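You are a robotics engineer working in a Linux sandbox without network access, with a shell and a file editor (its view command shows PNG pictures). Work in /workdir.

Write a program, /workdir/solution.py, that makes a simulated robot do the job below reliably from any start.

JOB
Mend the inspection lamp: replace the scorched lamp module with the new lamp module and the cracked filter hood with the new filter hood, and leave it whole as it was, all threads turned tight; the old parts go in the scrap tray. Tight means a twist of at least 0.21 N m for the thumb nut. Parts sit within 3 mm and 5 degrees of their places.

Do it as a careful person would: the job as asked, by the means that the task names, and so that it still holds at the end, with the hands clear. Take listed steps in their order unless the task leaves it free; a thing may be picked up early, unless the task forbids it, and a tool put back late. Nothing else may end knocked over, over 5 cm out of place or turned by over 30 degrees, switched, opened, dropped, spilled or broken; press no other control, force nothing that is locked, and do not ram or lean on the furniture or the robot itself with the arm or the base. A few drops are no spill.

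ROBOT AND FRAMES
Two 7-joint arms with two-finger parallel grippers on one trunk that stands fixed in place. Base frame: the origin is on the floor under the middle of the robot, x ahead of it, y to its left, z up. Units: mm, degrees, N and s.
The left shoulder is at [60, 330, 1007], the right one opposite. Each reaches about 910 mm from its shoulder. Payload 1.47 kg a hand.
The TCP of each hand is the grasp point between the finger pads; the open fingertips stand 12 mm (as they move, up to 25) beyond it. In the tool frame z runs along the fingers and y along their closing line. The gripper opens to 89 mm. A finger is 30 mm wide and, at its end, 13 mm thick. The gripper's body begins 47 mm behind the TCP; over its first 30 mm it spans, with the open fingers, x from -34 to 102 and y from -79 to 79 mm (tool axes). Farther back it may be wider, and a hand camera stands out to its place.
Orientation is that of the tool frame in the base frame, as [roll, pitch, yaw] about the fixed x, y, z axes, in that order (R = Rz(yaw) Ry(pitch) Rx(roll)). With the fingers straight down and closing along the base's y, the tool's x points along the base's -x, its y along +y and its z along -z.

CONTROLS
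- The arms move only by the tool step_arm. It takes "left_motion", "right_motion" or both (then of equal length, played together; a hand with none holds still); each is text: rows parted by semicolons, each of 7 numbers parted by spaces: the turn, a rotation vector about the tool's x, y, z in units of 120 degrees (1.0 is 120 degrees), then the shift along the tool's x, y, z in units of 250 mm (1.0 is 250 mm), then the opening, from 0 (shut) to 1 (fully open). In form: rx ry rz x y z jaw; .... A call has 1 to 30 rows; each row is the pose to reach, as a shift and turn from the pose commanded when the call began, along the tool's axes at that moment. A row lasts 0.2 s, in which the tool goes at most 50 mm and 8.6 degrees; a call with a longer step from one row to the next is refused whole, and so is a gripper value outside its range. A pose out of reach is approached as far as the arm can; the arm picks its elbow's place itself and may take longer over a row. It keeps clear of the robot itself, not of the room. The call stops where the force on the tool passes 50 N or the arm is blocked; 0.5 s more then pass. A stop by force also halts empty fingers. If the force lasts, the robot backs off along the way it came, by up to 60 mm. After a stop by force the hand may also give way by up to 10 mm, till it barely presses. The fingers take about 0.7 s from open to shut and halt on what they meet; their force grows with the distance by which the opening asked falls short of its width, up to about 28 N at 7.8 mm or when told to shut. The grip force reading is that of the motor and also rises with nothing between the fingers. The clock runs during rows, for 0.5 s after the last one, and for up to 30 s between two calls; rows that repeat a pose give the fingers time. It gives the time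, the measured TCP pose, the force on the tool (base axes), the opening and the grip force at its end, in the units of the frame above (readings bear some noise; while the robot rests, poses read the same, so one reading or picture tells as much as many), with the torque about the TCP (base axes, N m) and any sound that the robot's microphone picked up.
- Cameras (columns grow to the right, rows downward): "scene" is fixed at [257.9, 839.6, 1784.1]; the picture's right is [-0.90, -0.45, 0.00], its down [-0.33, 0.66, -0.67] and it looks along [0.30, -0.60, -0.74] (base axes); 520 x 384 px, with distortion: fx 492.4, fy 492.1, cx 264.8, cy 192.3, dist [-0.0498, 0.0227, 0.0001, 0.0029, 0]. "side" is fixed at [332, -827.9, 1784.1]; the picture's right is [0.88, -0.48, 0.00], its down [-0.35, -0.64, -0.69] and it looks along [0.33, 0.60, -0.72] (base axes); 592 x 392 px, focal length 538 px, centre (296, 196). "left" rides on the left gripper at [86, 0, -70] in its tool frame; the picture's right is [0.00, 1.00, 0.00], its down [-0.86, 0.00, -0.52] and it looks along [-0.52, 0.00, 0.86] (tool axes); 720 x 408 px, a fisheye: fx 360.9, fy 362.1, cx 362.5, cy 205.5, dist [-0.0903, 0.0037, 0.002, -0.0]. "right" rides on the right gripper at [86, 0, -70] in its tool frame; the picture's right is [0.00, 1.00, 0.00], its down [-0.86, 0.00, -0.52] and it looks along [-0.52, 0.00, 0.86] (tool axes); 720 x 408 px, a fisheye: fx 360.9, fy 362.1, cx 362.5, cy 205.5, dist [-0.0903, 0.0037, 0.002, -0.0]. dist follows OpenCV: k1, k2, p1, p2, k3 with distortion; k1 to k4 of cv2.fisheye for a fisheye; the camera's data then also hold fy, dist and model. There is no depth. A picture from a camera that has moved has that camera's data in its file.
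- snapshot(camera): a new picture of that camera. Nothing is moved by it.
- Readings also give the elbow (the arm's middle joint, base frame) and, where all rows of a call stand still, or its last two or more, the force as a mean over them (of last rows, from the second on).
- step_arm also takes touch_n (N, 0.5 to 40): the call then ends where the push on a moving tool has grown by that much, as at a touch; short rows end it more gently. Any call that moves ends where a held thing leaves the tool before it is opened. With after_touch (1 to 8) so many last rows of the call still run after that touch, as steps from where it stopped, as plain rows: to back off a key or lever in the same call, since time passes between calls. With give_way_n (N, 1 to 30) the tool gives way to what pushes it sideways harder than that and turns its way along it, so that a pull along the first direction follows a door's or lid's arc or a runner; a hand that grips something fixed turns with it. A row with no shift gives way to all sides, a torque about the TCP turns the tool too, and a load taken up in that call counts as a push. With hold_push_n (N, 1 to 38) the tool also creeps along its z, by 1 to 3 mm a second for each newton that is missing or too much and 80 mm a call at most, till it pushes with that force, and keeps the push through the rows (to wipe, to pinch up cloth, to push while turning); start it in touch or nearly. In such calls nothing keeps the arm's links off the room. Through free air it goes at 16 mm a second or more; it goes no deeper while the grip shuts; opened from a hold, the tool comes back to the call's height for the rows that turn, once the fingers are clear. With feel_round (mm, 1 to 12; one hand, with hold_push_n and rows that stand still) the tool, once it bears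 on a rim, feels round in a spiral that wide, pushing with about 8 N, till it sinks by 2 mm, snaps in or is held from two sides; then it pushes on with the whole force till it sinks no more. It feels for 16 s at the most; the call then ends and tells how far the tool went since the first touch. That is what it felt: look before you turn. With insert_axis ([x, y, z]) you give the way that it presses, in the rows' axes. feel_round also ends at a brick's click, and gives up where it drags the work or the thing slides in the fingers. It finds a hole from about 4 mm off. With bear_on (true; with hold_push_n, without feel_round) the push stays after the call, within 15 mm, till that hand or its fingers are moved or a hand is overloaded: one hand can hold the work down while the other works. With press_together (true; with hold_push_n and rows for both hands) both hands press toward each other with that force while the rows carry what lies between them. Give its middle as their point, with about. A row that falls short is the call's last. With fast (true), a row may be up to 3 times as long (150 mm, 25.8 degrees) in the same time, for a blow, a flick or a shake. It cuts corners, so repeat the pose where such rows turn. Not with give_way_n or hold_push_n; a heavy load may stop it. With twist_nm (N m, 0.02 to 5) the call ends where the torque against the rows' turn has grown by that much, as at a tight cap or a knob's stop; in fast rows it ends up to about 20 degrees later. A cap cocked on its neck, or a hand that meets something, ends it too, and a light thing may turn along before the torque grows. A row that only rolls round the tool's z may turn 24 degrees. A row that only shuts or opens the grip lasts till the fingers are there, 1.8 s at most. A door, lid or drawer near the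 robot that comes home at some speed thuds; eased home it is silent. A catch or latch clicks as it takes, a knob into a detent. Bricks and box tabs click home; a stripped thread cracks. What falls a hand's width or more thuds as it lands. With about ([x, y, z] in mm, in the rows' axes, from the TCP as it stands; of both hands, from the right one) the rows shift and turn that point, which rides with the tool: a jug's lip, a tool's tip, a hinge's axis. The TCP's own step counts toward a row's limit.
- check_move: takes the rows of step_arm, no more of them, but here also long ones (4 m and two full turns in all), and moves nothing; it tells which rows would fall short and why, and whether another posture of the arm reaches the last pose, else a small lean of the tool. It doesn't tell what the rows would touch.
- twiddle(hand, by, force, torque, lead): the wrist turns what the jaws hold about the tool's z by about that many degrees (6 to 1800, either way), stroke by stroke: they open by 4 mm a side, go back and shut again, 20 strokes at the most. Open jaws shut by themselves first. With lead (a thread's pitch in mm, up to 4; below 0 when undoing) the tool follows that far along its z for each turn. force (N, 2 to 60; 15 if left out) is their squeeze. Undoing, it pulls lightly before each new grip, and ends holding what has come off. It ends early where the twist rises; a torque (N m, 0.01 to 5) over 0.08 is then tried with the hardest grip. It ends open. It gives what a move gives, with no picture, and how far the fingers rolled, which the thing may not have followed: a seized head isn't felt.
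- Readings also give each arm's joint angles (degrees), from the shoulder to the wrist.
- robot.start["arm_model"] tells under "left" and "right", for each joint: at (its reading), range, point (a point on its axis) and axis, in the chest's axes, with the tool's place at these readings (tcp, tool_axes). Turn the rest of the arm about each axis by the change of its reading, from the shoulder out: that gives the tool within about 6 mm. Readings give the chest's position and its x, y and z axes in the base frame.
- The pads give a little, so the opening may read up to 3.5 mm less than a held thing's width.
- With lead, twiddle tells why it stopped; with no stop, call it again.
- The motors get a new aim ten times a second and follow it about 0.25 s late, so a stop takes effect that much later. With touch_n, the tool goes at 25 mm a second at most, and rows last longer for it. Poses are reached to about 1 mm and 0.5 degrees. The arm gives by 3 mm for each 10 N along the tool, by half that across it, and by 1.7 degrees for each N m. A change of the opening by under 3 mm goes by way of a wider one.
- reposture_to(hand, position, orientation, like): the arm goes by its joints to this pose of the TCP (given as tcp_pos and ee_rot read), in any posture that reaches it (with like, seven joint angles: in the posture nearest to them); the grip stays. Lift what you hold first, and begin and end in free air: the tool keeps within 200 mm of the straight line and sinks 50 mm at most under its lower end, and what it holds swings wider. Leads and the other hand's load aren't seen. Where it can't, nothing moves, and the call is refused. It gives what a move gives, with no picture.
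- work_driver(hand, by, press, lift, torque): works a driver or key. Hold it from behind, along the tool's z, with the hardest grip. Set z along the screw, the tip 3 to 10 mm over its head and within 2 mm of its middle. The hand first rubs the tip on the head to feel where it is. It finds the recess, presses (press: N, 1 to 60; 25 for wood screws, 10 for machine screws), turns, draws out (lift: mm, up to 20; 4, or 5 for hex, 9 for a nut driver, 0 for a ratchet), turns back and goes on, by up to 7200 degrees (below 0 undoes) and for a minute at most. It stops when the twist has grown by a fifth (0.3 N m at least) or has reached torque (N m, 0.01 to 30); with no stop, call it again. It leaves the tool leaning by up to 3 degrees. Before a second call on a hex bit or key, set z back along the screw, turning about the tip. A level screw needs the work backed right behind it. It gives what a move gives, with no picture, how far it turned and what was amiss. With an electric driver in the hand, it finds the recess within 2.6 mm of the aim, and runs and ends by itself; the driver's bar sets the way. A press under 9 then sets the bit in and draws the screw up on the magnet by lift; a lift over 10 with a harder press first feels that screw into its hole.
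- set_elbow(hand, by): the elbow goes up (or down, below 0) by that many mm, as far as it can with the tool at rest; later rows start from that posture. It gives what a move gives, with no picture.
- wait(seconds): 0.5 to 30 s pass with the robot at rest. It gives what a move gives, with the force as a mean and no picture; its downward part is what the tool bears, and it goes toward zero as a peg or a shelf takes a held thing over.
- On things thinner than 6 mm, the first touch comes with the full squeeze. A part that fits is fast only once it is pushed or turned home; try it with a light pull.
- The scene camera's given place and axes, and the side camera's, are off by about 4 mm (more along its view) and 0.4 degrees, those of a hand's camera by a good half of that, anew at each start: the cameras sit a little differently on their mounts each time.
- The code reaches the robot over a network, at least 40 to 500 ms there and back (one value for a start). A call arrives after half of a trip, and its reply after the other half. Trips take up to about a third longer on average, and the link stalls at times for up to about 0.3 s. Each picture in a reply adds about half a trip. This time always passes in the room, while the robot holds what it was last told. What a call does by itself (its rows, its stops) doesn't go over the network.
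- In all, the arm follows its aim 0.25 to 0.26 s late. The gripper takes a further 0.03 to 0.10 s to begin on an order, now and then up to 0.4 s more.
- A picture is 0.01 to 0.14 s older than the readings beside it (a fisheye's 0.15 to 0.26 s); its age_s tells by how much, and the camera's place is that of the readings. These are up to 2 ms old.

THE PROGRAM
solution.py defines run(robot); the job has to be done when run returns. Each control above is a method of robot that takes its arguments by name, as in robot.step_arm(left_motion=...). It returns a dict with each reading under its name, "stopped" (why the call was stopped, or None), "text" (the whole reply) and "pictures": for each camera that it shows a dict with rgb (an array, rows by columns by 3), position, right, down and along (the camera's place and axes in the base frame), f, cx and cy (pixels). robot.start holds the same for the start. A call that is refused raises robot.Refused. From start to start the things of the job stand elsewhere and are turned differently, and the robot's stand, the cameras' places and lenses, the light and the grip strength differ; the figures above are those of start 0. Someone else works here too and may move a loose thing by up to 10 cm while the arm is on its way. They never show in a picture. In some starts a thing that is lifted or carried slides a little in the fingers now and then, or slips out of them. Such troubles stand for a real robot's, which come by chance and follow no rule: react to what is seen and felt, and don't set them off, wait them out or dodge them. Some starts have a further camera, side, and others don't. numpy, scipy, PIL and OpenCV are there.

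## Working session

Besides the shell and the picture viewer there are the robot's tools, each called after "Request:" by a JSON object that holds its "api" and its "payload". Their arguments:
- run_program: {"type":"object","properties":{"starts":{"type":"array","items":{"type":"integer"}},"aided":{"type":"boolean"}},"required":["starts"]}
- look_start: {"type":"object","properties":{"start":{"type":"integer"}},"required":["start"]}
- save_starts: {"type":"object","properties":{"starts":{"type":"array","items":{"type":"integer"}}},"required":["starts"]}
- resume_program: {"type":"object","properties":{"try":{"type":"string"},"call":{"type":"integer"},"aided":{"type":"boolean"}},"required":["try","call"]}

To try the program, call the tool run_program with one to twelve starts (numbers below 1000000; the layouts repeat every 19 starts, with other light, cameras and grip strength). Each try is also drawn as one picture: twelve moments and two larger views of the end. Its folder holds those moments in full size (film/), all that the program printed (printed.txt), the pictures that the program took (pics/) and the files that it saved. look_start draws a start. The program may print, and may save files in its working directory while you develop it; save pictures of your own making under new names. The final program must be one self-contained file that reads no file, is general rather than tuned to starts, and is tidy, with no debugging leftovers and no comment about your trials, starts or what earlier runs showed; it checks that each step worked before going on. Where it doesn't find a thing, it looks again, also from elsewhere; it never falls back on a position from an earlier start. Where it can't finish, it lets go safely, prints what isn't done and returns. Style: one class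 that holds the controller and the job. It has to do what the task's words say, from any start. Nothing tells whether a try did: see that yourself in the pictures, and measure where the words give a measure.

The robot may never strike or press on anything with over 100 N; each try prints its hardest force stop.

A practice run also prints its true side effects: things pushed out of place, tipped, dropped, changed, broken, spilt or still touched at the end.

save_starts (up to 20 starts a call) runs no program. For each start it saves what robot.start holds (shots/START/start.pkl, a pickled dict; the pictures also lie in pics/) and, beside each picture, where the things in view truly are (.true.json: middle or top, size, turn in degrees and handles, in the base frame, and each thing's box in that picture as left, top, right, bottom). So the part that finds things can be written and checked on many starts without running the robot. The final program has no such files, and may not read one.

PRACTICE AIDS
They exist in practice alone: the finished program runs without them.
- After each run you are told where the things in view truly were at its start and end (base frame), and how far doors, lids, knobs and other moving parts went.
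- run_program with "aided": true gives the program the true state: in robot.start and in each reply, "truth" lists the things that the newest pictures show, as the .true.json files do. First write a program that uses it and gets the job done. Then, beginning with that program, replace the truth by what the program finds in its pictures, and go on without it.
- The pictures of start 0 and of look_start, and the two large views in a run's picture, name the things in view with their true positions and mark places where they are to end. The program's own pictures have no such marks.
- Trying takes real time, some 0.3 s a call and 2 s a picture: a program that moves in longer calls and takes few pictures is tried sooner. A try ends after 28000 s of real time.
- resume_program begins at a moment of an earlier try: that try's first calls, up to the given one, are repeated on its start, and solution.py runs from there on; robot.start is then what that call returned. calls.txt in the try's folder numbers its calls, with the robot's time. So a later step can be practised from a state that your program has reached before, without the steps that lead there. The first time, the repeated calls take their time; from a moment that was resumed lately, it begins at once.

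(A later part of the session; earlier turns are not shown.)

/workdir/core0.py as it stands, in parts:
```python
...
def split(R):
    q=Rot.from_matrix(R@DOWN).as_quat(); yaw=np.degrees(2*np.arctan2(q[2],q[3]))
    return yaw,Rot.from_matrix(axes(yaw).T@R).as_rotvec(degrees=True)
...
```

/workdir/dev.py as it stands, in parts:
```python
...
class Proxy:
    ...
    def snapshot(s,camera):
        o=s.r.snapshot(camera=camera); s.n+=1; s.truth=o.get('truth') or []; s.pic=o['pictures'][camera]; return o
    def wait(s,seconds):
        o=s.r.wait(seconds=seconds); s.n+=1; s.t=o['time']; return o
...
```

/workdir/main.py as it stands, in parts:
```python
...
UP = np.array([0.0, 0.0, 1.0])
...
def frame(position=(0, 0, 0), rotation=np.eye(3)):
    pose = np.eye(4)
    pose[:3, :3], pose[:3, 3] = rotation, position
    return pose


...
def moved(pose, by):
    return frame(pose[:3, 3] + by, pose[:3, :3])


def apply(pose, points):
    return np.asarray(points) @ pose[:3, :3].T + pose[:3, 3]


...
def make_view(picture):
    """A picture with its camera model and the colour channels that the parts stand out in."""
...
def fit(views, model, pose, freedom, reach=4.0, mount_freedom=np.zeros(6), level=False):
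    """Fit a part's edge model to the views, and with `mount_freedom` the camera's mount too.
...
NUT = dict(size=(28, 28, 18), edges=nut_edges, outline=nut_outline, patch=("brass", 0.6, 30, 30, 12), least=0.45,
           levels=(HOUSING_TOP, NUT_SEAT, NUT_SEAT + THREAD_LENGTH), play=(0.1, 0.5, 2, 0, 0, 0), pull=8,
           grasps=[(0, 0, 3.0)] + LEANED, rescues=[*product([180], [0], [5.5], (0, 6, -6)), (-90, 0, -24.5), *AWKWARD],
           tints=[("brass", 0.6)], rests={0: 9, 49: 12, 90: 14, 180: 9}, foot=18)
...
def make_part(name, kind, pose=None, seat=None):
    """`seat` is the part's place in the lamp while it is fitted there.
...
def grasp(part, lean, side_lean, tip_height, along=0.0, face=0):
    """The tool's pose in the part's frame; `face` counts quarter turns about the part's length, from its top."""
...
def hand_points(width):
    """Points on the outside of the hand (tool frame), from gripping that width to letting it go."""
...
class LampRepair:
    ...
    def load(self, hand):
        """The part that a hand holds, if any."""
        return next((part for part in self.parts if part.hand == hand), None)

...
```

```bash
cd /workdir && cat > solution.py <<'E'
def run(robot):
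    print(robot.start['time'], robot.start.get('right_width'), robot.start.get('right_tcp_pos'))
    for k in range(4):
        robot.snapshot(camera='right')
        r = robot.wait(seconds=0.7)
        print(r['time'], r['right_width'], [l for l in r['text'].split('\n') if l.startswith('heard')])
E
```

```text
(no output)
```

Request:
{"api": "resume_program", "payload": {"try": "042_start69", "call": 496}}

```text
start 69: the program ran to its end; ended at 852 s after 8 calls; force stops 0; side effects: ul nut1 is still touched; picture: runs/043_start69/film.png
truly, at the start (base frame, mm): filter hood middle [659.0, 194.0, 751.0], turned -171.0 degrees; lamp module middle [732.0, -3.0, 751.0], turned 153.0 degrees; thumb nut middle [630.0, 63.0, 819.0], turned -90.0 degrees; thumb nut middle [630.0, -133.0, 819.0], turned -90.0 degrees; cracked filter hood middle [630.0, -35.0, 799.0], turned -90.0 degrees; tray top [671.0, -285.0, 744.0], turned -84.0 degrees; lamp housing middle [630.0, -35.0, 782.0], turned -90.0 degrees; scrap tray middle [671.0, -285.0, 752.0], turned -84.0 degrees; blue last forepart middle [596.0, 445.0, 751.0], turned -180.0 degrees
truly, at the end (base frame, mm): filter hood middle [630.0, -35.0, 799.0], turned -90.0 degrees; lamp module middle [630.0, -35.0, 789.0], turned -15.0 degrees; thumb nut middle [529.0, 69.0, 749.0], turned -75.0 degrees; thumb nut middle [529.0, -132.0, 868.0], turned 165.0 degrees; scorched lamp module middle [727.0, -239.0, 755.0], turned -114.0 degrees; cracked filter hood middle [676.0, -299.0, 755.0], turned -174.0 degrees; tray top [671.0, -285.0, 744.0], turned -84.0 degrees; lamp housing middle [630.0, -35.0, 782.0], turned -90.0 degrees; scrap tray middle [671.0, -285.0, 752.0], turned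 -84.0 degrees; lamp leaflet middle [945.0, 85.0, 873.0], turned -81.0 degrees; blue last forepart middle [596.0, 445.0, 751.0], turned -180.0 degrees; orange instep block middle [755.0, 445.0, 763.0], turned -180.0 degrees
846.0 27.9 [526.8, -132.2, 889.3]
847.6 27.9 []
849.2 27.9 []
850.8 27.9 []
852.4 27.9 []
```

```bash
cd /workdir && cp final_040.py solution.py && python3 - <<'E'
from main import *
import json
def view(n):
    d=json.load(open(f'runs/042_start69/pics/{n}_right.json')); d['rgb']=cv2.imread(f'runs/042_start69/pics/{n}_right.png')[...,::-1].copy()
    return make_view(d)
v=view(548)
cam=frame((86,0,-70),Rotation.from_matrix(np.column_stack([[0,1,0],[-.857,0,-.515],[-.515,0,.857]])).as_matrix())
tool=v.camera@inv(cam); print(tool[:3,3])
nut=make_part('n',NUT); hold=grasp(nut,*NUT['grasps'][0]); exp=tool@inv(hold); print('hold',hold[:3,3])
for s in (0,3,6,9,12,15):
    f=fit([v],nut.edges,moved(exp,-s*UP),np.array(nut.play,float),reach=3); h=inv(f.pose)@tool
    print(s,round(f.share,2),f.count,h[:3,3].round(1),'overlap',(18-apply(h,hand_points(28))[:,2].min()).round(1))
E
```

```text
[ 529.1432811  -133.18446502  889.20559027]
hold [ 0.          0.         28.17174773]
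0 0.11 7 [-0.   0.3 27.3] overlap 15.9
3 0.11 7 [-0.   0.3 27.4] overlap 15.8
6 0.12 8 [ 0.   0.2 39.2] overlap 4.0
9 0.75 49 [ 0.   0.6 43.8] overlap -0.6
12 0.69 45 [ 0.   0.5 43.8] overlap -0.7
15 0.71 46 [ 0.   0.5 43.9] overlap -0.7
```

```bash
cd /workdir && cmp solution.py runs/042_start80/solution.py && cmp solution.py runs/040_start57/solution.py && echo "solution.py is the tested version" && python3 -c "import solution; print(solution.run)" && cat runs/040_*/printed.txt runs/042_*/printed.txt | sort | uniq -c
```

```text
solution.py is the tested version
<function run at 0x7fd3c8080900>
      1 cannot go on: the thumb nut is nowhere to be seen
      1 not done: put a thumb nut on and tighten it; check the finished work
     23 the lamp is mended
      2 the new hood has slipped out of the left hand
      1 the new hood is not where it was
      1 the new module is not where it was
      1 the thumb nut has slipped out of the left hand
      5 the thumb nut has slipped out of the right hand
      2 the thumb nut is not where it was
```

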